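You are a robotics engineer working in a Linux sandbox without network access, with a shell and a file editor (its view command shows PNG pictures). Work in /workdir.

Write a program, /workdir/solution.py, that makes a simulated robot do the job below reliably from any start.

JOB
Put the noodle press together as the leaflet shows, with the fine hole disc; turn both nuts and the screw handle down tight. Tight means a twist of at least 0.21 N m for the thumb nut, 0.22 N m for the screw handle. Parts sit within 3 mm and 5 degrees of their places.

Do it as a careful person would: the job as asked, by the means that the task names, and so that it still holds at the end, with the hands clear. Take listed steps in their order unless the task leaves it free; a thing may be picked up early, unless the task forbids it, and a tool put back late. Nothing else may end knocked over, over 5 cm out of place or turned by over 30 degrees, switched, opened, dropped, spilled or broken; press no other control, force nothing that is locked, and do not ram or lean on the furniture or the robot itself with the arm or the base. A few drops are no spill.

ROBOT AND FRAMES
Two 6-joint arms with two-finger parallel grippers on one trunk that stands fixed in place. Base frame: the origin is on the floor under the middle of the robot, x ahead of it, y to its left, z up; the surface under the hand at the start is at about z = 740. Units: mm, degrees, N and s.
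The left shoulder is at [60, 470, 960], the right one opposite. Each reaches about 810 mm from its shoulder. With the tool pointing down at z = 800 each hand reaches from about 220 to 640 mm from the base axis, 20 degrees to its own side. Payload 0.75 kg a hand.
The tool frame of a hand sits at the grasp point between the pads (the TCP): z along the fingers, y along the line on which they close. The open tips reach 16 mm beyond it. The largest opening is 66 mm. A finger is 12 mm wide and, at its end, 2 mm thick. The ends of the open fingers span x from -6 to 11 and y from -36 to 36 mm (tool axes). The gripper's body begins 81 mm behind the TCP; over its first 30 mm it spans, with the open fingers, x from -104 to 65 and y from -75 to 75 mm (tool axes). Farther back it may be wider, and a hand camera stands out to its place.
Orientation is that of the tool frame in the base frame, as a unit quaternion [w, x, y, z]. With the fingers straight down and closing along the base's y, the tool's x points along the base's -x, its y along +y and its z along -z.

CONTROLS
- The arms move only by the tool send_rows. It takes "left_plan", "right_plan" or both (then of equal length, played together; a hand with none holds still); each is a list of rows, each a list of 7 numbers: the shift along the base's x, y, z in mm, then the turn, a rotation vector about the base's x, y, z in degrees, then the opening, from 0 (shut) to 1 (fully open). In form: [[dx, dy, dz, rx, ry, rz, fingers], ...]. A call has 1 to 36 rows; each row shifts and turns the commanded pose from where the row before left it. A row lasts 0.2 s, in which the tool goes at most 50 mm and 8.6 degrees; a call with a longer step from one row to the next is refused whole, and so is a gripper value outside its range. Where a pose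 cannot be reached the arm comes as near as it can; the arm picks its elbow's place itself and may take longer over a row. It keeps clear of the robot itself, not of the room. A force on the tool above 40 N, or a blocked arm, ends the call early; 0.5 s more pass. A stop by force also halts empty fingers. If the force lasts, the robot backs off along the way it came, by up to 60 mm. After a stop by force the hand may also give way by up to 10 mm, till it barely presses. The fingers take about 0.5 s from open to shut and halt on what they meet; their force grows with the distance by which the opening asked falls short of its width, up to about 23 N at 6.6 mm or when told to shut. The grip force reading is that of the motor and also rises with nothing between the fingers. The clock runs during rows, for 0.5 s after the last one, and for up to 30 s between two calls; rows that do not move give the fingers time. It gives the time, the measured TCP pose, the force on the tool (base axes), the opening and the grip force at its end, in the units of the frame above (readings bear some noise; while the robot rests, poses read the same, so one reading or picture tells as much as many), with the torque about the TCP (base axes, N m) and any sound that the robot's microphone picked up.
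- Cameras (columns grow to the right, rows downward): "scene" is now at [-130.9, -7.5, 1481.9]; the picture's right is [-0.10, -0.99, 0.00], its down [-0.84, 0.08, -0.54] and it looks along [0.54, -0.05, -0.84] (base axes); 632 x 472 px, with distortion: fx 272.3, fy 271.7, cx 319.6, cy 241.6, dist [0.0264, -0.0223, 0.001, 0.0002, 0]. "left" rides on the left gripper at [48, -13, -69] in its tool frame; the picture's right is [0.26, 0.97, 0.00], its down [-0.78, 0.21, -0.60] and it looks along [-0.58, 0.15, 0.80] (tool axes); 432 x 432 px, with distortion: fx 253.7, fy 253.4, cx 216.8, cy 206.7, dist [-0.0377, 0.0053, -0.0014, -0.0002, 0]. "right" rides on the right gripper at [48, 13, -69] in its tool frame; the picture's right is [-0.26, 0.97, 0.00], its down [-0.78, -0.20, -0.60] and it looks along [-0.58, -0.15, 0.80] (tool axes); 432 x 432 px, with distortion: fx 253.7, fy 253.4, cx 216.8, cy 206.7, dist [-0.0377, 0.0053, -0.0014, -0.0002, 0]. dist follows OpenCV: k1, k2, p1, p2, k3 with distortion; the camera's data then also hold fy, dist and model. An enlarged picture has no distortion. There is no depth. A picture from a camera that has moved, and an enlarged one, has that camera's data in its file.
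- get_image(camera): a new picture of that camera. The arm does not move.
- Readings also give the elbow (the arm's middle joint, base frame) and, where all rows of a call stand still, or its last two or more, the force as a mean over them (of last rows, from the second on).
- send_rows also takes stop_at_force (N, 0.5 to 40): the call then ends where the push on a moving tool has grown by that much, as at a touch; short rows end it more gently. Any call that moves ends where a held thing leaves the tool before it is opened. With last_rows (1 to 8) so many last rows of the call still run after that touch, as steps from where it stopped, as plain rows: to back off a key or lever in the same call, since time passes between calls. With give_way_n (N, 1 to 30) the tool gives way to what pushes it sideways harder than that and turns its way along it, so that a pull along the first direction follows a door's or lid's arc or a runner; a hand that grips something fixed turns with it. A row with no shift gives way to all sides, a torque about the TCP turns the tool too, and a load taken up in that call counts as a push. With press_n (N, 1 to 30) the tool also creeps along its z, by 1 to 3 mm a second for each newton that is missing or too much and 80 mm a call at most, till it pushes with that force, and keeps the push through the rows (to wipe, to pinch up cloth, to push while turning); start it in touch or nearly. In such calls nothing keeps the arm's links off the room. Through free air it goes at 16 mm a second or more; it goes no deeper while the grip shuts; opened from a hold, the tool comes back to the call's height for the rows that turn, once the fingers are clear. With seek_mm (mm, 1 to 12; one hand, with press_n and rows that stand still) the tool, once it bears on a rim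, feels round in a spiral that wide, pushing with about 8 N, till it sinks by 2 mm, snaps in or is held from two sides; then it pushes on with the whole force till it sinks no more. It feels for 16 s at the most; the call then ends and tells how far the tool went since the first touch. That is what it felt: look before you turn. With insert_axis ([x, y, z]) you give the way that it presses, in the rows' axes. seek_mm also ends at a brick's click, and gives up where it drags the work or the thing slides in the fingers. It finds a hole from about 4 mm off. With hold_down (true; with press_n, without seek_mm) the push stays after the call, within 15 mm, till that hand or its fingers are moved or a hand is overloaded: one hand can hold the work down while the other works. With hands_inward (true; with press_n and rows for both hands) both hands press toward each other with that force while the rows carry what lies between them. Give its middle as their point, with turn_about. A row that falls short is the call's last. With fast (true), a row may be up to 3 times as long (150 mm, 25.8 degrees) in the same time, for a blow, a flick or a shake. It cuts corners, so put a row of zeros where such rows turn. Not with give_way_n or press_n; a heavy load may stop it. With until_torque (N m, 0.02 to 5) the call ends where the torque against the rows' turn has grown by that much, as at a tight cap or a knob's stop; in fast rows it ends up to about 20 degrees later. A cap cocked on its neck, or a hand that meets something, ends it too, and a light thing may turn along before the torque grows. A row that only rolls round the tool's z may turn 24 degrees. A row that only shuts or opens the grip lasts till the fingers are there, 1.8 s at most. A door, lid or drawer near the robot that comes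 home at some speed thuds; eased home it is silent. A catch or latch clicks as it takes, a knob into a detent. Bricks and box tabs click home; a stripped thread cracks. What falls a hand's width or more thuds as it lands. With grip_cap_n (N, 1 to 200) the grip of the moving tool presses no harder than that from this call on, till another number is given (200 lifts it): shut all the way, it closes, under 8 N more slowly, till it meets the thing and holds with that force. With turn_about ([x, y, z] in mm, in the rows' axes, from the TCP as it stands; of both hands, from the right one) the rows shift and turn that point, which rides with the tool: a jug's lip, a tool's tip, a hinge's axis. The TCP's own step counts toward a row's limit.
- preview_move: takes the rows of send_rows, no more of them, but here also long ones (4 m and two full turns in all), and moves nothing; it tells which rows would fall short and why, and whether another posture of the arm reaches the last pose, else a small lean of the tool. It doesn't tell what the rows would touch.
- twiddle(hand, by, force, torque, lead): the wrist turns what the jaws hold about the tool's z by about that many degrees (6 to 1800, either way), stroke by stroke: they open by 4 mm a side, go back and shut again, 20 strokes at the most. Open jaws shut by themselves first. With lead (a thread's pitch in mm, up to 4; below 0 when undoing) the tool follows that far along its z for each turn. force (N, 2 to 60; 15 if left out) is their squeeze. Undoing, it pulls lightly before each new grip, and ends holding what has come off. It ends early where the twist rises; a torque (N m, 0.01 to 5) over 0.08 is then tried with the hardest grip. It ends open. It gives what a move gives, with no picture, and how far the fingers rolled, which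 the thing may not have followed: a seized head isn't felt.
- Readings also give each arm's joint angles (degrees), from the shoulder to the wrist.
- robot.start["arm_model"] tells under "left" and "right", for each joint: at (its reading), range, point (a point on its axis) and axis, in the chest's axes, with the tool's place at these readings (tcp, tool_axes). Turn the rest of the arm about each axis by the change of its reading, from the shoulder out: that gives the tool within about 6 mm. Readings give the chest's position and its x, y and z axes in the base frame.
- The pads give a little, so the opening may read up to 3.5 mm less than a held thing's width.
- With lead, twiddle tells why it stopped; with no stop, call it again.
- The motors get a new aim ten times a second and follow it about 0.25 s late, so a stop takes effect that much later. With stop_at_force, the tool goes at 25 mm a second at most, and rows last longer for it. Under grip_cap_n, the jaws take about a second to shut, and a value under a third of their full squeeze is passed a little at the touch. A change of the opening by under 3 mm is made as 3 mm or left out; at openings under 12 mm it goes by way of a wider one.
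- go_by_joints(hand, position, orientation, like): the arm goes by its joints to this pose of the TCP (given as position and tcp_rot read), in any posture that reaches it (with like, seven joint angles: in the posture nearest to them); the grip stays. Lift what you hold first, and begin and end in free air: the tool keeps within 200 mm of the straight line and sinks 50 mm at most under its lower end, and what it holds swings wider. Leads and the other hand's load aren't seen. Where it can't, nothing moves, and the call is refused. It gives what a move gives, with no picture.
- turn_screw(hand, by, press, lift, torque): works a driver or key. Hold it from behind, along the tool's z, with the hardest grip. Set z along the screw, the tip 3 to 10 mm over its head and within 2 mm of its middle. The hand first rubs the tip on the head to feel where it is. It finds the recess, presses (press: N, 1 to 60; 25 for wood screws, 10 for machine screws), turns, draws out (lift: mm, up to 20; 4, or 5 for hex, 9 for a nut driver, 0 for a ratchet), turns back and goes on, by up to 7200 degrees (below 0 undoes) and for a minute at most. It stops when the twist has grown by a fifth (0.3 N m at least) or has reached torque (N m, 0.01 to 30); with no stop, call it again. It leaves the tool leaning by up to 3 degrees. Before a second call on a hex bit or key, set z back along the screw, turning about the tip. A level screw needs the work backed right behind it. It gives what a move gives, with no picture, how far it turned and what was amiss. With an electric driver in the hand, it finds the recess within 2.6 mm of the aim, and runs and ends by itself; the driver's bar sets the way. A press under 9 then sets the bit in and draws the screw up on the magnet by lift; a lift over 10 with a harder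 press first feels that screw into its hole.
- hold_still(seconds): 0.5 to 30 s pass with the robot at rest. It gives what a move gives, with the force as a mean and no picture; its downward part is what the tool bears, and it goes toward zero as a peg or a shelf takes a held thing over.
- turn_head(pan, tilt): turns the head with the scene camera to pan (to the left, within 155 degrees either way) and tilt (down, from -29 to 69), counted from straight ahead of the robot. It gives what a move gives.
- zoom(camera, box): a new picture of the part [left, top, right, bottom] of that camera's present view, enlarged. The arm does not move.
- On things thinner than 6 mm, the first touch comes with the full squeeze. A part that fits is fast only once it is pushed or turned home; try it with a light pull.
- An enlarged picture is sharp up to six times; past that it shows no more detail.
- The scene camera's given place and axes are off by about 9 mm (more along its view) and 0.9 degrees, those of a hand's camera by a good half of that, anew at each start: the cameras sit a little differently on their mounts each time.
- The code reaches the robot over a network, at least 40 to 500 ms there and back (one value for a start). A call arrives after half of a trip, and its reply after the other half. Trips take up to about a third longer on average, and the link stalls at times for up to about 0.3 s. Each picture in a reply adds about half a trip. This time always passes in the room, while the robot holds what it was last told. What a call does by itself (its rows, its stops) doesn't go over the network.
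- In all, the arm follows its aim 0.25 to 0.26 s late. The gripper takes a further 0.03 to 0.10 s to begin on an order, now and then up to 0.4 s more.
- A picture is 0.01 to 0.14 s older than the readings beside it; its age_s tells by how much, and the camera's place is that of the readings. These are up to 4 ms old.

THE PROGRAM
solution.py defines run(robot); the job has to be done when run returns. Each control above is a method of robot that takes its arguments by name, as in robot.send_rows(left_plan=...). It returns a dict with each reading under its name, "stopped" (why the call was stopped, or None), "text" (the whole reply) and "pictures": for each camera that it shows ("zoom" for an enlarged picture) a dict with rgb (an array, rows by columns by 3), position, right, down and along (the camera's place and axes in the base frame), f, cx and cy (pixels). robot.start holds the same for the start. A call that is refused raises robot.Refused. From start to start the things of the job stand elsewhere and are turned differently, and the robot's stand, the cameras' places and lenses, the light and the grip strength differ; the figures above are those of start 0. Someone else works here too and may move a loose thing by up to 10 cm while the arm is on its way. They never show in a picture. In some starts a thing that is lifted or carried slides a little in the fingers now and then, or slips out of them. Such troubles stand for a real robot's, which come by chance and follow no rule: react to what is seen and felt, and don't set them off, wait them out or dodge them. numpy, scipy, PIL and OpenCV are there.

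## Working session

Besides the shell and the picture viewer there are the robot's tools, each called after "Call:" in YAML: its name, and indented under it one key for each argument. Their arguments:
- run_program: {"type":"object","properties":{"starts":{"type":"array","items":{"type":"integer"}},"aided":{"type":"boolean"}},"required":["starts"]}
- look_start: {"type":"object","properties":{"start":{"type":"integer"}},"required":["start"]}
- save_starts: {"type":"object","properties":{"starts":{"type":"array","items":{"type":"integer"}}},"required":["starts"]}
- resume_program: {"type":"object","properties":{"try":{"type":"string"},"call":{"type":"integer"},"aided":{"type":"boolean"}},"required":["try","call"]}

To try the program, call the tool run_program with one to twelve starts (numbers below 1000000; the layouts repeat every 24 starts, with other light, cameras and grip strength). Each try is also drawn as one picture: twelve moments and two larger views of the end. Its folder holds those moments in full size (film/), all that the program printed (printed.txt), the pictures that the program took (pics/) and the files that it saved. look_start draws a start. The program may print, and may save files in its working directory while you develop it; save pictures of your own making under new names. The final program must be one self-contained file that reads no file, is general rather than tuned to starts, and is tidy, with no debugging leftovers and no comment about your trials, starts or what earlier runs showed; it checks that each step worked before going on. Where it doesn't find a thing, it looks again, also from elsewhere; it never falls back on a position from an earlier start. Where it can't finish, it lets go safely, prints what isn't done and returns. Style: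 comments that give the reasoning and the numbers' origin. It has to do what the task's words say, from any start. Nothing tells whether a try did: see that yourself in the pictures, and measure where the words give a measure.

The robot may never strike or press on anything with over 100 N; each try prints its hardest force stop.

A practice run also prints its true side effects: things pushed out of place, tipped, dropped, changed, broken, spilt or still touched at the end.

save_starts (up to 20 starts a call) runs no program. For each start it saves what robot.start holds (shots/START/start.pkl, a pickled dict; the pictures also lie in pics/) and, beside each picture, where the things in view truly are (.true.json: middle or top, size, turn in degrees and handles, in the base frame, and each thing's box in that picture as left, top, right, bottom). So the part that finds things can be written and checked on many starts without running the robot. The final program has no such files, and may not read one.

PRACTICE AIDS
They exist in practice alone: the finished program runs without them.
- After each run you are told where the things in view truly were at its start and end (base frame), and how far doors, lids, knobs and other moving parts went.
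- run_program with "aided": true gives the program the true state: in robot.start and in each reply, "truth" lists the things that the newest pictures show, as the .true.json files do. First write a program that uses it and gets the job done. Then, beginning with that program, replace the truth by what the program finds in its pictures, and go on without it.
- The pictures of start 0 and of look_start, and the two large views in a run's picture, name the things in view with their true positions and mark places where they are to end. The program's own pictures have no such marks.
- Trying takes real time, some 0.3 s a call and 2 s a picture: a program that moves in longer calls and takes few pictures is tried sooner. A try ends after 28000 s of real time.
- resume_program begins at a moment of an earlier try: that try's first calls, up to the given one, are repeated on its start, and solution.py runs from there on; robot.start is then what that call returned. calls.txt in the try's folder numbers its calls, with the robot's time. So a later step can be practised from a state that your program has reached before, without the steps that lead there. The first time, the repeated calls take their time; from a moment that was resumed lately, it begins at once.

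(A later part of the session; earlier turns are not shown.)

```bash
cd /workdir && cat src/40_fit.py src/50_kin.py src/55_belief.py src/60_room.py
```

```text
# ---------------------------------------------------------------- fitting shapes to pictures

def camera_pose(picture):
    axes = np.array([picture["right"], picture["down"], picture["along"]], float).T
    return pose(picture["position"], Rotation.from_matrix(axes).as_matrix())


class View:
    """One picture and the camera that took it."""

    def __init__(self, picture, camera):
        self.rgb = np.ascontiguousarray(picture["rgb"])
        self.f, self.cx, self.cy = picture["f"], picture["cx"], picture["cy"]
        self.camera, self.place = camera, camera.place
        self.height, self.width = self.rgb.shape[:2]
        # The root lifts the contrast in the dark green parts to that of the bright ones.
        self.tone = cv2.GaussianBlur(np.sqrt(self.rgb.astype(np.float32) + 6), (0, 0), 0.7)
        self._maps = {}

    @property
    def eye(self):
        return self.place[:3, 3]

    def local(self, points):
        return (np.asarray(points, float) - self.eye) @ self.place[:3, :3]

    def project(self, points):
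        local = self.local(points)
        return local[..., :2] / np.maximum(local[..., 2:], 1.0) * self.f + (self.cx, self.cy)

    def rates(self, points, about):
        """How the points' pixels change with a shift, and with a turn about the given point (n x 2 x 6)."""
        local = self.local(points)
        flat = np.concatenate([np.tile(np.eye(2), (len(local), 1, 1)), -(local[:, :2] / local[:, 2:])[..., None]], 2)
        shift = flat @ self.place[:3, :3].T * (self.f / local[:, 2])[:, None, None]
        return np.concatenate([shift, np.radians(np.cross((points - about)[:, None], shift))], 2)

    def scale(self, point):
        """Pixels to a millimetre at that point."""
        return self.f / max(self.local(point)[2], 1.0)

    def inside(self, pixel, margin=3):
        return ((pixel > margin) & (pixel < (self.width - 1 - margin, self.height - 1 - margin))).all(-1)

    def sample(self, pixel, image=None):
        pixel = np.asarray(pixel, np.float32)
        flat = pixel.reshape(len(pixel), -1, 2)
        out = cv2.remap(self.tone if image is None else image, flat, None, cv2.INTER_LINEAR,
                        borderMode=cv2.BORDER_REPLICATE)
        return out.reshape(*pixel.shape[:-1], -1)

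    def edge_maps(self, shrink):
        """Edge strength (0 to 1) for eight directions, in a picture shrunk by that factor."""
        if shrink not in self._maps:
            small = cv2.resize(self.tone, None, fx=1 / shrink, fy=1 / shrink, interpolation=cv2.INTER_AREA)
            gx, gy = (cv2.Sobel(small, cv2.CV_32F, *d, ksize=3) / 8 for d in ((1, 0), (0, 1)))
            xx, xy, yy = (gx * gx).sum(2), (gx * gy).sum(2), (gy * gy).sum(2)
            strength = np.sqrt(xx + yy)
            # What stands out from its surroundings counts: soft shadows and busy print do not.
            strength = strength / (strength + 0.12 + cv2.GaussianBlur(strength, (0, 0), 3))
            angle = np.arctan2(2 * xy, xx - yy)
            maps = [strength * np.clip(np.cos(angle - k * np.pi / 4), 0, 1) ** 2 for k in range(8)]
            self._maps[shrink] = np.array([cv2.GaussianBlur(cv2.dilate(m, np.ones((3, 3))) + m, (0, 0), 0.6) / 2
                                           for m in maps])
        return self._maps[shrink]


def hidden(points, eye, blockers):
    """Which points lie behind any of the blockers, each a shape and its pose."""
    out = np.zeros(len(points), bool)
    rays = unit(points - eye)
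    for shape, place in blockers:
        centre = apply(place, shape.middle) - eye
        near = ~out & (np.linalg.norm(np.cross(rays, centre), axis=1) < shape.size / 2 + 30)
        if near.any():
            back = inv(place)
            out[near] = shape.hides(apply(back, points[near]), apply(back, eye))
    return out


class Trace:
    """The samples of a shape that one view shows at a pose."""

    def __init__(self, view, shape, place, blockers=(), spacing=4.0, most=500, whole=False):
        self.view, self.shape = view, shape
        eye = apply(inv(place), view.eye)
        points, weight, out = shape.edges(eye)
        world = apply(place, points)
        which = np.flatnonzero((weight > 0) & (view.local(world)[:, 2] > 20)
                               & (whole | view.inside(view.project(world))))
        stride = max(1.0, spacing / (shape.step * view.scale(apply(place, shape.middle))), len(which) / most / 1.5)
        which = which[np.arange(0, len(which) - 0.5, stride).astype(int)]
        lifted = points[which] + 0.35 * out[which]
        seen = ~shape.hides(lifted, eye)
        seen[seen] = ~hidden(apply(place, lifted[seen]), view.eye, blockers)
        self.which, self.weight = which[seen], weight[which[seen]]
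        self.points = points[self.which]

    def __len__(self):
        return len(self.which)

    def pixels(self, place):
        """Pixel, unit normal and pixels a millimetre along the edge, for each sample."""
        pixel = self.view.project(apply(place, self.points))
        along = self.view.project(apply(place, self.points + 0.1 * self.shape.tangent[self.which])) - pixel
        return pixel, unit(along)[:, ::-1] * (1, -1), np.linalg.norm(along, axis=1) * 10

    def directions(self, place):
        """Which of the eight edge maps each sample belongs to."""
        normal = self.pixels(place)[1]
        return np.round(np.arctan2(normal[:, 1], normal[:, 0]) * 8 / np.pi).astype(int) % 8

    def search(self, place, reach):
        """Keeps, for each sample, the four strongest edges within reach pixels across it."""
        self.start, self.normal, density = self.pixels(place)
        across = np.arange(-reach - 2, reach + 2.1, 0.5)
        length = np.maximum(3.0, self.shape.smear[self.which] * density)
        along = self.normal[:, ::-1] * (1, -1) * length[:, None]
        spots = (self.start[:, None, None] + across[None, :, None, None] * self.normal[:, None, None]
                 + np.linspace(-0.4, 0.4, 5)[None, None, :, None] * along[:, None, None])
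        profile = self.view.sample(spots).mean(2)
        slope = np.linalg.norm(profile[:, 3:] - profile[:, :-3], axis=2) / 1.5
        left, mid, right = slope[:, :-2], slope[:, 1:-1], slope[:, 2:]
        peak = np.where((mid > left) & (mid >= right), mid, 0)
        best = np.argsort(-peak, axis=1)[:, :4]
        left, mid, right, peak = (np.take_along_axis(v, best, 1) for v in (left, mid, right, peak))
        self.offset = across[best + 1] + 0.75 + 0.25 * (left - right) / np.minimum(left - 2 * mid + right, -1e-6)
        # A slope of 0.15 a pixel is about twice the grain; the floor under a peak takes soft shading out.
        peak = np.maximum(peak - np.quantile(slope, 0.3, axis=1)[:, None], 0)
        self.strength = peak ** 2 / (peak ** 2 + 0.15 ** 2) * (0.35 + 0.65 * peak / (peak.max(1, keepdims=True) + 1e-6))

    def misfit(self, place, spread):
        """Distance to the likeliest edge, its weight, and how the distance changes with the pose."""
        world = apply(place, self.points)
        moved = ((self.view.project(world) - self.start) * self.normal).sum(1)
        distance = self.offset - moved[:, None]
        likely = self.strength / (1 + (distance / spread) ** 2) ** 2
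        best = likely.argmax(1)[:, None]
        distance, likely = (np.take_along_axis(v, best, 1)[:, 0] for v in (distance, likely))
        return distance, likely, (self.normal[:, None] @ self.view.rates(world, place[:3, 3]))[:, 0]


class Fit:
    """A fitted pose and its covariance. score is the share of the expected edges that were found, count
    their number, and surprise the squared distance from where it was expected, in standard deviations."""

    def __init__(self, place, spread, score=0.0, count=0, surprise=0.0):
        self.place, self.spread, self.score, self.count, self.surprise = place, spread, score, count, surprise

    @property
    def merit(self):
        return self.score * self.count / (self.count + 8) - 0.003 * self.surprise


def refine(view, shape, place, prior, spread, blockers, reach):
    """Moves a shape from place till its edges lie on the picture's, held to prior by the covariance spread."""
    stiffness = np.linalg.inv(spread)
    for reach in [r for r in (14, 9, 5, 3) if r <= reach] + [2, 2]:
        trace = Trace(view, shape, place, blockers)
        if len(trace) < 6:
            return Fit(prior, spread)
        trace.search(place, reach)
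        for width in np.geomspace(0.8 * reach, max(0.8, reach / 3), 4):
            distance, likely, rates = trace.misfit(place, width)
            # Neighbouring samples share their errors, so each counts as good to two pixels only.
            weight = trace.weight * likely / max(2.0, width) ** 2
            info = stiffness + rates.T @ (rates * weight[:, None])
            place = nudged(place, np.linalg.solve(info, stiffness @ gap(place, prior) + rates.T @ (weight * distance)))
    away = gap(prior, place)
    score = np.average(np.minimum(1, 2 * likely), weights=trace.weight)
    return Fit(place, np.linalg.inv(info), score, len(trace), away @ stiffness @ away)


def slide(view, shape, place, blockers, reach):
    """Slides the shape's edges over the picture by up to reach pixels; gives the best scores and shifts."""
    shrink = int(np.clip(round(shape.size * view.scale(apply(place, shape.middle)) / 130), 1, 3))
    trace = Trace(view, shape, place, blockers, spacing=3 * shrink, most=160)
    if len(trace) < 6:
        return []
    span = int(min(reach, view.width / 2) / shrink) + 1
    maps = np.pad(view.edge_maps(shrink), ((0, 0), (span, span + 1), (span, span + 1)), constant_values=0.12)
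    total = np.zeros((2 * span + 1,) * 2, np.float32)
    corners = ((trace.pixels(place)[0] + 0.5) / shrink).astype(int)
    for (u, v), direction, weight in zip(corners, trace.directions(place), trace.weight / trace.weight.sum()):
        total += weight * maps[direction, v:v + 2 * span + 1, u:u + 2 * span + 1]
    peaks = sorted(np.argwhere(total == cv2.dilate(total, np.ones((5, 5)))), key=lambda p: -total[p[0], p[1]])
    return [(total[v, u], (np.array([u, v]) - span) * shrink) for v, u in peaks[:4]]


def locate(view, shape, prior, spread, blockers):
    """The best fit of a shape that is expected at prior, with that covariance."""
    trace = Trace(view, shape, prior, blockers, most=60)
    if len(trace) < 6:
        return Fit(prior, spread)
    rates = view.rates(apply(prior, trace.points), prior[:3, 3])
    mean, root = rates.mean(0), np.linalg.cholesky(spread)
    scatter = mean @ spread @ mean.T + np.eye(2)
    gain = spread @ mean.T @ np.linalg.inv(scatter)
    # Sliding covers the shift in the picture; the greatest change of the outline beyond that needs its own starts.
    _, bends, ways = np.linalg.svd((rates - mean).reshape(-1, 6) @ root / np.sqrt(len(rates)), full_matrices=False)
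    starts = []
    for times in (0, -1.6, 1.6) if bends[0] > 3 else (0,):
        place = nudged(prior, times * root @ ways[0])
        for score, shift in slide(view, shape, place, blockers, 4 * np.sqrt(np.trace(scatter)) + 2):
            unlikely = shift @ np.linalg.solve(scatter, shift) + times ** 2
            starts.append((score - 0.002 * unlikely, nudged(place, gain @ shift)))
    starts.sort(key=lambda start: -start[0])
    fits = [refine(view, shape, place, prior, spread, blockers, 5 + 2 * bends[0])
            for place in [prior] + [place for _, place in starts[:3]]]
    return max(fits, key=lambda fit: fit.merit)


# ---------------------------------------------------------------- kinematics

class Linkage:
    """Closed-form kinematics of one arm. The left arm mirrors the right; its three roll angles are negated."""

    def __init__(self, start, hand):
        model = start["arm_model"][hand]
        points = np.array(model["point"], float)
        self.mirror = np.array([1, 1, 1, 1, 1, 1] if hand == "right" else [-1, 1, 1, -1, 1, -1], float)
        self.shoulder = points[1] + start["chest position"]
        upper = points[3] - points[1]
        self.upper, self.fore = norm(upper), norm(points[5] - points[3])
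        self.tool = norm(model["tcp"] - points[5])
        self.crank = np.degrees(np.arctan2(norm(upper[:2]), upper[2])) - model["at"][1]
        self.limits = np.delete(np.array(model["range"], float), 2, 0)

    def chain(self, q):
        """Elbow, wrist and tool pose."""
        waist = rot((0, 0, q[0]))
        elbow = self.shoulder + waist @ rot((0, q[1] + self.crank, 0)) @ UP * self.upper
        turn = waist @ rot((0, q[1] + q[2], 0))
        wrist = elbow + turn[:, 2] * self.fore
        turn = turn @ rot((0, 0, q[3])) @ rot((0, q[4], 0)) @ rot((0, 0, q[5]))
        return elbow, wrist, pose(wrist + turn[:, 2] * self.tool, turn)

    def forward(self, q):
        return self.chain(q)[2]

    def inverse(self, tool, near=None):
        """The elbow-up joint angles, with the wrist bent forward; None where the arm is too short."""
        x, y, z = tool[:3, 3] - tool[:3, 2] * self.tool - self.shoulder
        out, span = np.hypot(x, y), np.sqrt(x * x + y * y + z * z)
        bend = (span ** 2 - self.upper ** 2 - self.fore ** 2) / (2 * self.upper * self.fore)
        if abs(bend) > 1:
            return None
        bend = np.arccos(bend)
        lean = np.arctan2(out, z) - np.arctan2(self.fore * np.sin(bend), self.upper + self.fore * np.cos(bend))
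        q = np.degrees([np.arctan2(y, x), lean, bend, 0, 0, 0]) + (0, -self.crank, self.crank, 0, 0, 0)
        rest = (rot((0, 0, q[0])) @ rot((0, q[1] + q[2], 0))).T @ tool[:3, :3]
        q[3:] = np.degrees([np.arctan2(rest[1, 2], rest[0, 2]), np.arccos(np.clip(rest[2, 2], -1, 1)),
                            np.arctan2(rest[2, 1], -rest[2, 0])])
        if near is not None:
            q[5] = near[5] + wrap(q[5] - near[5])
        return q


# ---------------------------------------------------------------- what is believed, and how surely

class Belief:
    """One Kalman filter over the poses of all things, the cameras' mounts and the arms' errors.

    The readings are some degrees off, so only pictures tie a hand to a part. Every fit of a shape in a picture
    measures the pose between a camera and a thing, and corrects all that has a share in that pose.
    """

    def __init__(self):
        self.nodes, self.spread = [], np.zeros((0, 0))

    def add(self, node, size):
        self.nodes.append(node)
        self.spread = np.pad(self.spread, (0, size))
        return slice(len(self.spread) - size, len(self.spread))

    def rates(self, node, point):
        """How a node's pose, taken about that point, changes with the whole state."""
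        out = np.zeros((6, len(self.spread)))
        while node is not None:
            out[:, node.slots] = lever(point - node.place[:3, 3]) @ node.rates()
            node = node.parent
        return out

    def between(self, node, other):
        """The same for the pose of one node as seen from another, and the covariance of that pose."""
        point = node.place[:3, 3]
        rates = self.rates(node, point) - self.rates(other, point)
        return rates, rates @ self.spread @ rates.T

    def expect(self, node, camera):
        """As between, plus what a fit errs by of itself: 0.1 mm, and 0.3 % of the distance along the sight line."""
        rates, spread = self.between(node, camera)
        sight = node.place[:3, 3] - camera.place[:3, 3]
        spread += np.diag(np.square([0.1] * 3 + [0.05] * 3))
        spread[:3, :3] += np.outer(sight, sight) * 0.003 ** 2
        return rates, spread

    def take(self, node, camera, fit):
        rates, spread = self.expect(node, camera)
        gain = self.spread @ rates.T @ np.linalg.inv(spread)
        change = gain @ gap(node.place, fit.place)
        self.spread -= gain @ (spread - fit.spread) @ gain.T
        self.spread = (self.spread + self.spread.T) / 2
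        for each in self.nodes:
            each.correct(change[each.slots])


class Node:
    """A pose that is being estimated, relative to its parent (None for the room)."""

    def __init__(self, belief, parent, place, sigma):
        self.belief, self.slots = belief, belief.add(self, len(sigma))
        self.put(parent, place, sigma)

    @property
    def place(self):
        return self.local if self.parent is None else self.parent.place @ self.local

    def rates(self):
        return np.eye(6) if self.parent is None else both_turned(self.parent.place)

    def correct(self, by):
        self.local = nudged(self.local, by)

    def put(self, parent, place, sigma, about=None):
        """Starts afresh at this pose in the room, from now on going with that parent."""
        self.parent, self.local = parent, place if parent is None else inv(parent.place) @ place
        self.belief.spread[self.slots] = self.belief.spread[:, self.slots] = 0
        self.loosen(sigma, about)

    def loosen(self, sigma, about=None):
        """Allows for a move of that size, along and round the axes of about (by default upright, at the node)."""
        about = pose(self.place[:3, 3]) if about is None else about
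        rates = self.rates().T @ lever(self.place[:3, 3] - about[:3, 3]) @ both_turned(about)
        self.belief.spread[self.slots, self.slots] += rates @ np.diag(np.square(sigma)) @ rates.T


def flat(shift, turn=0.0):
    """The spread of something that stands on a level top."""
    return [shift, shift, 0.1, 0.1, 0.1, turn]


class Thing(Node):
    def __init__(self, belief, kind, name=None):
        self.kind, self.shape, self.name = kind, kind.shape, name or kind.name
        super().__init__(belief, None, pose(), np.zeros(6))

    @property
    def outline(self):
        return apply(self.place, self.kind.balls[:, :3])

    @property
    def middle(self):
        return apply(self.place, self.shape.middle)


class Camera(Node):
    def __init__(self, rig, name, arm, sigma):
        self.rig, self.name, self.arm = rig, name, arm
        picture = rig.last["pictures"][name]
        self.told = camera_pose(picture)
        if arm:
            self.told = inv(arm.read) @ self.told
        super().__init__(rig.belief, arm, arm.place @ self.told if arm else self.told, sigma)
        self.whole = View(picture, self)
        self.size = np.array([self.whole.width, self.whole.height], float)

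    def sees(self, points, tool=None):
        """The points' pixels, and which of them are in the picture (with the tool there, if given)."""
        self.whole.place = self.place if tool is None else tool @ self.local
        pixel = self.whole.project(points)
        return pixel, self.whole.inside(pixel, 6) & (self.whole.local(points)[:, 2] > 30)

    def enlarge(self, low, high):
        picture = self.rig.robot.zoom(camera=self.name, box=[float(v) for v in (*low, *high)])["pictures"]["zoom"]
        if self.arm:
            # The arm creeps; the picture tells the reading of its own moment.
            self.arm.note(camera_pose(picture) @ inv(self.told))
        return picture

    def shoot(self, points=None, margin=0.0):
        """A picture, enlarged (which also undistorts it) to show the points with so many mm round them."""
        middle = half = self.size / 2
        if points is not None:
            pixel, shown = self.sees(points)
            if shown.any():
                border = margin * self.whole.scale(points[shown].mean(0)) + 5
                low, high = (pixel.min(0) - border).clip(0, self.size), (pixel.max(0) + border).clip(0, self.size)
                half = half * np.clip(((high - low) / self.size).max(), 1 / 6, 1)  # sharp up to six times
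                middle = ((low + high) / 2).clip(half, self.size - half)
        return View(self.enlarge(middle - half, middle + half), self)

    def panorama(self, points, times=4.5):
        """One large picture of the points, blended from overlapping enlargements."""
        pixel = self.sees(points)[0]
        low, high = pixel.min(0).clip(0, self.size), pixel.max(0).clip(0, self.size)
        tile = self.size / times
        f, centre = self.whole.f * times, ((self.whole.cx, self.whole.cy) - low) * times
        size = tuple(int(v) for v in (high - low) * times)
        ramps = [np.minimum(np.arange(n), np.arange(n)[::-1]).clip(0, 40) for n in self.size[::-1]]
        feather = np.outer(*ramps).astype(np.float32)[..., None]
        total = np.zeros((*size[::-1], 4), np.float32)
        for corner in itertools.product(*(np.linspace(a, b - t, int((b - a - t) / (0.85 * t)) + 2)
                                          for a, b, t in zip(low, high, tile))):
            picture = self.enlarge(corner, corner + tile)
            scale = f / picture["f"]
            move = np.c_[np.eye(2) * scale, centre - scale * np.array([picture["cx"], picture["cy"]])]
            total += cv2.warpAffine(np.dstack([picture["rgb"] * feather, feather]), move, size)
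        rgb = total[..., :3] / np.maximum(total[..., 3:], 1e-3)
        return View(dict(rgb=rgb.clip(0, 255).astype(np.uint8), f=f, cx=centre[0], cy=centre[1]), self)
# ---------------------------------------------------------------- keeping clear

def moved_balls(place, balls):
    return np.c_[apply(place, balls[:, :3]), balls[:, 3]]


class Obstacles:
    """The table, the bulk of some things, and some balls (the other arm)."""

    def __init__(self, things, balls=None):
        blocks = [(place @ pose(block[:3]), block[3:]) for kind, place in things for block in kind.bulk]
        back = np.array([inv(place) for place, _ in blocks]).reshape(-1, 4, 4)
        self.turns, self.shifts = back[:, :3, :3], back[:, :3, 3]
        self.sizes = np.array([size for _, size in blocks]).reshape(-1, 5)
        self.centres = np.array([place[:3, 3] for place, _ in blocks]).reshape(-1, 3)
        self.radii = np.hypot(np.hypot(*self.sizes[:, :2].T) + self.sizes[:, 3], self.sizes[:, 2])
        self.balls = balls

    def room(self, balls, table=True, enough=40.0):
        """The least gap between the balls and any obstacle, up to enough."""
        points, radius = balls[:, :3], balls[:, 3]
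        least = min(enough, (points[:, 2] - radius).min() - TABLE) if table else enough
        low, high = (points - radius[:, None]).min(0), (points + radius[:, None]).max(0)
        near = np.linalg.norm(self.centres - self.centres.clip(low, high), axis=1) < self.radii + enough
        if near.any():
            hx, hy, hz, r, wall = self.sizes[near].T[:, :, None]
            x, y, z = np.abs(self.turns[near] @ points.T + self.shifts[near][:, :, None]).transpose(1, 0, 2)
            x, y, z = x - hx, y - hy, z - hz
            out = np.hypot(x.clip(0), y.clip(0)) + np.minimum(np.maximum(x, y), 0) - r
            out = np.maximum(out, -out - wall)
            distance = np.hypot(out.clip(0), z.clip(0)) + np.minimum(np.maximum(out, z), 0)
            least = min(least, (distance - radius).min())
        if self.balls is not None:
            other = self.balls[:, :3]
            other = self.balls[np.linalg.norm(other - other.clip(low, high), axis=1) < self.balls[:, 3] + enough]
            if len(other):
                least = min(least, (cdist(points, other[:, :3]) - radius[:, None] - other[:, 3]).min())
        return float(least)
```

```bash
cd /workdir && cat src/70_arm.py src/75_find.py src/80_rig.py
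```

```text
# ---------------------------------------------------------------- moving one arm

class Trouble(Exception):
    """A step did not work as it should."""


# Joint ranges, less a margin for the friction: a command out of reach would be cut short without notice.
LOW, HIGH = np.array([-120, -60, 32, -120, 18, -166.0]), np.array([120, 66, 165, 120, 120, 166.0])
PARK = np.array([0, -25, 105, 0, 100, 0.0])  # high at its own side, out of the scene camera's way
JOINT_ERROR = [1.0, 0.6, 0.8, 2.5, 1.7, 1.5]  # standard deviation of true angle less reading
STRAY = np.array([1.5, 1.5, 1.5, 0.3, 0.3, 0.3])  # the rest of the error, which changes over some 60 degrees of travel
RUN_UP = np.array([0.3, 0.45, 0.4, 0.45, 0.5, 0.8])  # the last stretch of a fine move: 2 to 3 mm for each joint


def in_range(q):
    return q is not None and bool((q > LOW).all() and (q < HIGH).all())


class Arm(Node):
    """Where the hand truly is, and how to get it somewhere in spite of the joints' friction.

    Friction acts like play: a joint moves only while its command is a whole band ahead of it. goal is where
    the joints are meant to be and pull is how far the command is ahead of that, in bands.
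    """

    def __init__(self, rig, hand):
        self.rig, self.hand, self.link = rig, hand, Linkage(rig.last, hand)
        self.belief, self.parent, self.slots = rig.belief, None, rig.belief.add(self, 15)
        self.belief.spread[self.slots, self.slots] = np.diag(np.square([*JOINT_ERROR, 1.5, 1.5, 1.5, *STRAY]))
        self.errors = np.zeros(15)  # of six joints, of the shoulder's place, and the stray part
        self.q = np.delete(self.reading("joint angles"), 2) * self.link.mirror
        self.update()
        self.goal, self.pull = self.q, np.zeros(6)
        self.order, self.load = WIDEST, None
        self.camera = Camera(rig, hand, self, [3.5] * 3 + [0.35] * 3)

    # ---- where it is

    def reading(self, name):
        return self.rig.last[f"{self.hand}_{name}"]

    @property
    def opening(self):
        return round(max(self.reading("opening"), 0) * 2) / 2

    def update(self):
        self.note(pose(self.reading("position"), Rotation.from_quat(np.roll(self.reading("tcp_rot"), -1)).as_matrix()))

    def note(self, read):
        q = self.link.inverse(read, self.q)
        if q is None:
            q = np.delete(self.reading("joint angles"), 2) * self.link.mirror
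        keep = np.exp(-max(norm((q - self.q) * (1, 1, 1, 1, 1, 0.3)) - 0.15, 0) / 60)
        stray = slice(self.slots.stop - 6, self.slots.stop)
        self.belief.spread[stray] *= keep
        self.belief.spread[:, stray] *= keep
        self.belief.spread[stray, stray] += np.diag(STRAY ** 2) * (1 - keep ** 2)
        self.errors[9:] *= keep
        self.read, self.q = read, q
        self.correct(0)

    def correct(self, by):
        self.errors += by
        self.local = self.at(self.q)

    def rates(self):
        joints = [gap(self.local, self.at(self.q + step)) * 100 for step in np.eye(6) / 100]
        return np.c_[np.transpose(joints), np.eye(6, 3), np.eye(6)]

    @property
    def _rest(self):
        return self.errors[9:] + np.r_[self.errors[6:9], 0, 0, 0]

    def at(self, q):
        """The true pose of the tool at these readings."""
        return nudged(self.link.forward(q + self.errors[:6]), self._rest)

    def solve(self, tool, near=None):
        """The readings at which the tool truly has this pose; None if they are out of range."""
        q = self.link.inverse(nudged(tool, -self._rest), near)
        return q - self.errors[:6] if q is not None and in_range(q - self.errors[:6]) else None

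    def reach(self, tool, near=None):
        q = self.solve(tool, near)
        if q is None:
            raise Trouble(f"the {self.hand} hand cannot reach that far")
        return q

    def balls(self, q=None, opening=None):
        """Balls that fill the fingers, and those that fill the rest of the hand and the forearm."""
        elbow, wrist, tool = self.link.chain((self.q if q is None else q) + self.errors[:6])
        tool = nudged(tool, self._rest)
        fingers, body = hand_balls(self.hand, self.opening if opening is None else opening)
        forearm = np.c_[np.linspace(elbow, wrist, 7), np.full(7, 40)]
        return moved_balls(tool, fingers), np.r_[moved_balls(tool, body), forearm]

    # ---- moving

    def _send(self, rows, **options):
        """Plays the rows; gives the reason for a stop, if there was one."""
        for first in range(0, len(rows), 36):
            plan = [[*map(float, row), self.order / WIDEST] for row in rows[first:first + 36]]
            stopped = self.rig.call("send_rows", **{self.hand + "_plan": plan}, **options)["stopped"]
            if stopped:
                self.forget_command()
                if "held thing left" in stopped:
                    raise Trouble("a thing slipped out of the fingers")
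                return stopped
        return None

    def slack(self, q):
        """How far each joint sags, and half its play. At the shoulder both grow with the load, so with the reach."""
        _, wrist, tool = self.link.chain(q)
        load = norm((wrist + 90 * tool[:3, 2] - self.link.shoulder)[:2]) / 500
        return (np.array([0, 1.45 * load + 0.15, 0.25, 0, -0.08, 0]),
                np.array([0.14, 0.77 * load + 0.45, 0.43, 0.16, 0.18, 0.14]))

    def command(self, q):
        sag, band = self.slack(q)
        return self.link.forward(q - sag + self.pull * band)

    def forget_command(self):
        """For when the robot has set the command to the measured pose."""
        sag, band = self.slack(self.q)
        self.goal, self.pull = self.q, (sag / band).clip(-1, 1)

    def follow(self, path, learn=1.0, **options):
        """Takes the joints along the path, a row for each point. Of what they then still lack, the share learn
        is put down to the command, so that the next move makes up for it; in touch with something that is 0."""
        aim, mark, rows = self.command(self.goal), self.goal, []
        for q in path:
            moves = abs(q - mark) > 0.06
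            self.pull, mark = np.where(moves, np.sign(q - mark), self.pull), np.where(moves, q, mark)
            step, aim = gap(aim, self.command(q)), self.command(q)
            count = int(max(norm(step[:3]) / 49, norm(step[3:]) / 8.5)) + 1
            rows += [step / count] * count
        idle = abs(np.diff([self.goal, *path], axis=0)).sum(0) < 0.15
        self.goal = path[-1]
        stopped = self._send(rows + [np.zeros(6)], **options)
        if stopped and not options:
            raise Trouble(f"the {self.hand} hand met something")
        if not stopped:
            lack = learn * (self.goal - self.q)
            self.goal, self.pull = self.goal - lack, (self.pull + idle * lack / self.slack(self.q)[1]).clip(-1, 1)
        return stopped

    def eased(self, stops, pace=36.0):
        """A path through these joint angles that starts and ends gently, at most pace mm a row."""
        stops = np.array(stops)
        lengths = [max(norm(gap(self.at(a), self.at(b))[:3]) / pace, abs(b - a).max() / (pace / 5), 1e-6)
                   for a, b in zip(stops, stops[1:])]
        marks = np.r_[0, np.cumsum(lengths)]
        count = int(marks[-1]) + 3
        speed = np.minimum(np.minimum(np.arange(count), np.arange(count)[::-1]) + 0.7, 3)
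        along = np.cumsum(speed) / speed.sum() * marks[-1]
        return np.transpose([np.interp(along, marks, column) for column in stops.T])

    def line(self, tool, pace):
        """The joint angles along the straight line from where the hand is meant to be to this pose."""
        start, path = self.at(self.goal), [self.goal]
        way = gap(start, tool)
        count = int(max(norm(way[:3]), 3 * norm(way[3:])) / pace) + 1
        for k in range(count):
            path.append(self.reach(nudged(start, way * (k + 1) / count), path[-1]))
        return path[1:]

    def glide(self, tool, pace=8.0, learn=1.0, **options):
        return self.follow(self.line(tool, pace), learn, **options)

    def settle(self, tool, onward=-10 * UP, within=0.7):
        """Comes to rest at a pose nearby, each joint arriving the way that it has to go on: then the friction
        is the same each time, and the stroke onward runs straight."""
        q = self.reach(tool, self.goal)
        stroke = (self.reach(shifted(tool, onward), q) - q) / norm(onward)
        side = np.where(abs(stroke) > 0.006, np.sign(stroke), (-1, 1, 1, 1, -1, -1))
        # Each try lands some 0.4 mm off by chance, so only the first one is believed in full.
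        for times, learn in ((1, 1), (1, 0.6), (1, 0.5), (1.5, 0.5), (1.5, 0.5)):
            back = times * RUN_UP * side + 3 * stroke
            self.follow([*self.eased([self.goal, q - back], 15)[1:], q - back, q - back / 2, q], learn)
            if norm(gap(self.place, tool) * (1, 1, 0.4, 0.7, 0.7, 0.4)) < within:
                break

    def push(self, tool, pace=3.0):
        """Goes for a pose that may lie beyond a touch; gives the shift that the hand is then short of it."""
        self.glide(tool, pace, learn=0)
        return gap(self.place, tool)[:3]

    def relax(self):
        """Takes the command back to where the hand is, so that it presses on nothing."""
        step, self.goal = gap(self.command(self.goal), self.command(self.q)), self.q
        self._send([step / 4] * 4)

    def grip(self, opening):
        if opening != self.order:
            self.order = opening
            self._send([np.zeros(6)] * 2)
# ---------------------------------------------------------------- finding things anywhere on the table

ZONE = np.array([[250, -640], [760, 640]])  # the part of the table that the arms can work on


def colours(view):
    """Masks for the parts' colours, judged against the table's white in the same picture."""
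    smooth = cv2.blur(view.rgb, (3, 3)).astype(np.float32) + 2
    pixel = view.project(grid(np.arange(340, 620, 12), np.arange(-600, 600, 12), [TABLE]))
    pixel = pixel[view.inside(pixel)]
    table = view.sample(pixel, smooth)[:, :] if len(pixel) > 50 else smooth[::9, ::9].reshape(-1, 3)
    red, green, blue = cv2.split(smooth / table[table.sum(1) >= np.quantile(table.sum(1), 0.6)].mean(0))
    # Red and blue over green are about 0.7 and 0.8 for the paint, 1.4 and 0.3 for brass and wood,
    # and 1.8 and 0.7 for the handle.
    masks = {"green": red < 0.88 * green, "brass": (blue < 0.58 * green) & (red > 1.05 * green),
             "red": (red > 1.4 * green) & (blue > 0.45 * green)}
    return {**masks, "grey": ~(masks["green"] | masks["brass"] | masks["red"])}


def colour_share(view, masks, kind, place, offsets=np.zeros((1, 3))):
    """The share of a kind's spots that show their colour (for its worst colour), at each shifted place."""
    shares = []
    for colour, spots in kind.spots.items():
        u, v = view.project(apply(place, spots) + offsets[:, None]).astype(int).transpose(2, 0, 1)
        inside = (u >= 0) & (u < view.width) & (v >= 0) & (v < view.height)
        shares.append((masks[colour][v * inside, u * inside] & inside).mean(1))
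    return np.min(shares, 0)


def scan(view, masks, kind, blockers, zone=ZONE):
    """Tries a kind at every place and turn in the zone; gives the likely places, the best first."""
    cell = 0.2 * (view.eye[2] - TABLE) + 20
    found = []
    for x, y in itertools.product(*(np.arange(a + cell / 2, b + cell / 2, cell) for a, b in zone.T)):
        centre = np.array([x, y, TABLE])
        if view.local(centre)[2] < 60 or not view.inside(view.project(centre), -cell * view.scale(centre) / 2):
            continue
        # Coarse enough that the thing spans some 60 pixels; steps of two of those, or 6 degrees, still hit its edges.
        shrink = int(np.clip(round(min(kind.shape.size, 260) * view.scale(centre) / 60), 1, 6))
        steps = np.arange(-cell / 2, cell / 2, 2 * shrink / view.scale(centre))
        offsets = grid(steps, steps, [0])
        for yaw in np.arange(*kind.yaws):
            place = kind.lying(x, y, yaw)
            share = colour_share(view, masks, kind, place, offsets)
            some, share = offsets[share > 0.45], share[share > 0.45]
            if not len(some):
                continue
            place, some = shifted(place, some.mean(0)), some - some.mean(0)
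            trace = Trace(view, kind.shape, place, spacing=2 * shrink, most=60, whole=True)
            maps = view.edge_maps(shrink)
            u, v = ((view.project(apply(place, trace.points) + some[:, None]) + 0.5) / shrink).astype(int).transpose(2, 0, 1)
            edges = maps[trace.directions(place), v.clip(0, maps.shape[1] - 1), u.clip(0, maps.shape[2] - 1)]
            score = edges @ trace.weight / trace.weight.sum() * (0.5 + share / 2)
            for _ in range(2):
                best = score.argmax()
                found.append((score[best], shifted(place, some[best])))
                score[np.linalg.norm(some - some[best], axis=1) < 25] = 0
    places = []
    for _, place in sorted(found, key=lambda item: -item[0]):
        if all(norm(gap(place, other) * (1, 1, 1, 0.2, 0.2, 0.2)) > 15 for other in places):
            spots = apply(place, np.vstack(list(kind.spots.values())))
            if hidden(spots, view.eye, blockers).mean() < 0.6:
                places.append(place)
                if len(places) == 8:
                    break
    return places


def hole_count(view, disc):
    """How many dark holes a disc shows within its plain rim."""
    steps = np.arange(-24, 24, 0.25)
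    face = view.sample(view.project(apply(disc.place, grid(steps, steps, [3]))).reshape(len(steps), -1, 2)).mean(2)
    # Holes of about 3 mm stand out as dips between blurs of 0.7 and 2 mm.
    dips = cv2.GaussianBlur(face, (0, 0), 8) - cv2.GaussianBlur(face, (0, 0), 3)
    radius = np.hypot(*np.meshgrid(steps, steps))
    deepest = (dips == cv2.dilate(dips, np.ones((13, 13)))) & (radius < 20)
    return int((dips[deepest] > 0.35 * dips[deepest].max()).sum())
# ---------------------------------------------------------------- the robot and what it knows of the table

class Rig:
    def __init__(self, robot):
        self.robot, self.last = robot, robot.start
        self.belief, self.things = Belief(), []
        self.arms = [Arm(self, "left"), Arm(self, "right")]
        self.head = Camera(self, "scene", None, [9.0] * 3 + [0.9] * 3)

    def call(self, name, **arguments):
        self.last = getattr(self.robot, name)(**arguments)
        for arm in self.arms:
            arm.update()
        return self.last

    def other(self, arm):
        return self.arms[arm is self.arms[0]]

    # ---- looking

    def blockers(self, view, but=None):
        out = [(thing.shape, thing.place) for thing in self.things if thing is not but]
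        for arm in self.arms:
            if arm is not but:
                out.append((jaws(arm.opening), arm.place))
            if arm is not view.camera.arm:
                out.append((Balls(arm.balls()[1]), np.eye(4)))
        return out

    def observe(self, view, node, least=0.45):
        """Fits a thing, or an arm's own fingers, to a picture and learns from the fit if it is a good one."""
        view.place = view.camera.place
        shape = jaws(node.opening) if node in self.arms else node.shape
        fit = locate(view, shape, node.place, self.belief.expect(node, view.camera)[1], self.blockers(view, node))
        good = fit.score > least and fit.count >= 12 and fit.surprise < 45
        if good:
            self.belief.take(node, view.camera, fit)
            view.place = view.camera.place
        return good

    def look(self, camera, *things, points=None):
        """One picture of these things (or of those points); gives the things that were found in it."""
        doubt = max(np.sqrt(np.trace(self.belief.between(thing, camera)[1][:3, :3])) for thing in things)
        points = np.vstack([thing.outline for thing in things]) if points is None else points
        view = camera.shoot(points, 5 + 2 * doubt)
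        return [thing for thing in things if self.observe(view, thing)]

    def discover(self, view, things, zone=ZONE):
        """Searches a picture for things whose places are not known, and takes in those that it finds."""
        masks = colours(view)
        doubt = np.diag(np.square([5, 5, 0.012 * (view.eye[2] - TABLE), 1, 1, 4]))
        for thing in [thing for thing in things if thing not in self.things]:
            kind, blockers = thing.kind, self.blockers(view)
            taken = Obstacles([(other.kind, other.place) for other in self.things])
            best, best_merit = None, 0.45  # true fits score 0.5 to 0.95
            for place in scan(view, masks, kind, blockers, zone):
                fit = locate(view, kind.shape, place, doubt, blockers)
                shown = fit.count / max(len(Trace(view, kind.shape, fit.place, spacing=4.0, whole=True)), 1)
                merit = fit.merit * min(1, 0.35 + shown, 0.4 + colour_share(view, masks, kind, fit.place)[0])
                # The fit may float a little along the line of sight; the thing itself lies on the table.
                lying = nudged(place, gap(place, fit.place) * (0, 0, 0, 0, 0, 1))
                middle, height = apply(fit.place, kind.shape.middle), apply(lying, kind.shape.middle)
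                middle += (middle - view.eye) * (height[2] - middle[2]) / (middle[2] - view.eye[2])
                lying = shifted(lying, middle - height)
                bulk = moved_balls(lying, np.r_[kind.balls, [[*kind.shape.middle, 6]]])
                if merit > best_merit and taken.room(bulk, table=False) > -4:
                    best, best_merit = lying, merit
            if best is not None:
                thing.put(None, best, flat(25, 8))
                self.things.append(thing)
                self.observe(view, thing)

    # ---- keeping clear

    def obstacles(self, arm, but=()):
        things = [(thing.kind, thing.place) for thing in self.things if thing is not arm.load and thing not in but]
        return Obstacles(things, np.vstack(self.other(arm).balls()))

    def swept(self, arm, q):
        """Balls for the arm at these joint angles, with what it carries."""
        balls = list(arm.balls(q))
        if arm.load:
            balls.append(moved_balls(arm.at(q) @ arm.load.local, arm.load.kind.balls))
        return np.vstack(balls)

    def travel(self, arm, q):
        """Goes by the joints, as low as 20 mm of room on the way allows (less where it starts and ends)."""
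        def ladder(q):
            """Ever higher poses over this one: straight up while that is in reach, then by the shoulder."""
            rungs = [q]
            for _ in range(6):
                top = rungs[-1]
                higher = arm.solve(shifted(arm.at(top), 55 * UP), top)
                if higher is None:
                    by = np.clip(top[1] + 35, 0, 9)
                    higher = top + (0, -by, 0, 0, np.clip(HIGH[4] - 3 - top[4], 0, by), 0)
                rungs.append(higher)
            return rungs

        def clear(q):
            tip = arm.at(q)[:3, 3]
            need = min(20, *(room - 1.5 + 0.15 * norm(tip - place) for room, place in ends))
            return obstacles.room(self.swept(arm, q)) > need

        obstacles = self.obstacles(arm)
        ends = [(obstacles.room(self.swept(arm, end)), arm.at(end)[:3, 3]) for end in (arm.goal, q)]
        up, down = ladder(arm.goal), ladder(q)
        for first, last in sorted(itertools.product(range(7), repeat=2), key=sum):
            stops = up[:first + 1] + down[last::-1]
            if all(clear(point) for point in arm.eased(stops, 14)):
                arm.follow(arm.eased(stops, 28 if arm.load else 38))
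                return
        raise Trouble(f"there is no free way for the {arm.hand} hand")

    def park(self, arm):
        if abs(arm.goal - PARK).max() > 8:
            self.travel(arm, PARK)

    # ---- choosing poses

    def strain(self, arm, tools, obstacles, opening=WIDEST, least=3.0):
        """How awkward it is for the hand to go through these poses; infinite if it cannot."""
        joints = [arm.solve(tool) for tool in tools]
        if any(q is None for q in joints) or np.ptp(joints, axis=0).max() > 60:
            return np.inf
        spare, room = np.minimum(joints - LOW, HIGH - joints).min(), np.inf
        for q in joints[::-1]:
            fingers, body = arm.balls(q, opening)
            # The bulky part of the hand is known less well than the fingers, and swings wider.
            room = min(room, obstacles.room(fingers, table=False), obstacles.room(body) - 5)
            if room < least or spare < 2.5 or (fingers[:, 2] - fingers[:, 3]).min() < TABLE + 1:
                return np.inf
        return 4 / (room + 1 - least) ** 0.7 + 6 / spare + abs(joints[0][3]) / 80 + abs(joints[0][5]) / 500

    def vantage(self, arm, point, distance, rolls=range(-150, 151, 30)):
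        """Joint angles at which the hand's camera has a free sight of the point, past the open fingers."""
        obstacles, best = self.obstacles(arm), (np.inf, None)
        blockers = [(thing.shape, thing.place) for thing in self.things if norm((thing.middle - point)[:2]) > 25]
        ahead = apply(arm.camera.local, unit((0, -0.22, 1)) * distance)
        for roll, tilt in itertools.product(rolls, (0, 15, 30)):
            turn = rot((0, 0, bearing(point - arm.link.shoulder))) @ rot((0, 180 - tilt, 0)) @ rot((0, 0, roll))
            tool = pose(point - turn @ ahead, turn)
            cost = self.strain(arm, [tool], obstacles, least=25) + tilt / 30
            if cost < best[0] and not hidden(point[None], (tool @ arm.camera.local)[:3, 3], blockers)[0]:
                best = cost, arm.solve(tool)
        return best[1]
```

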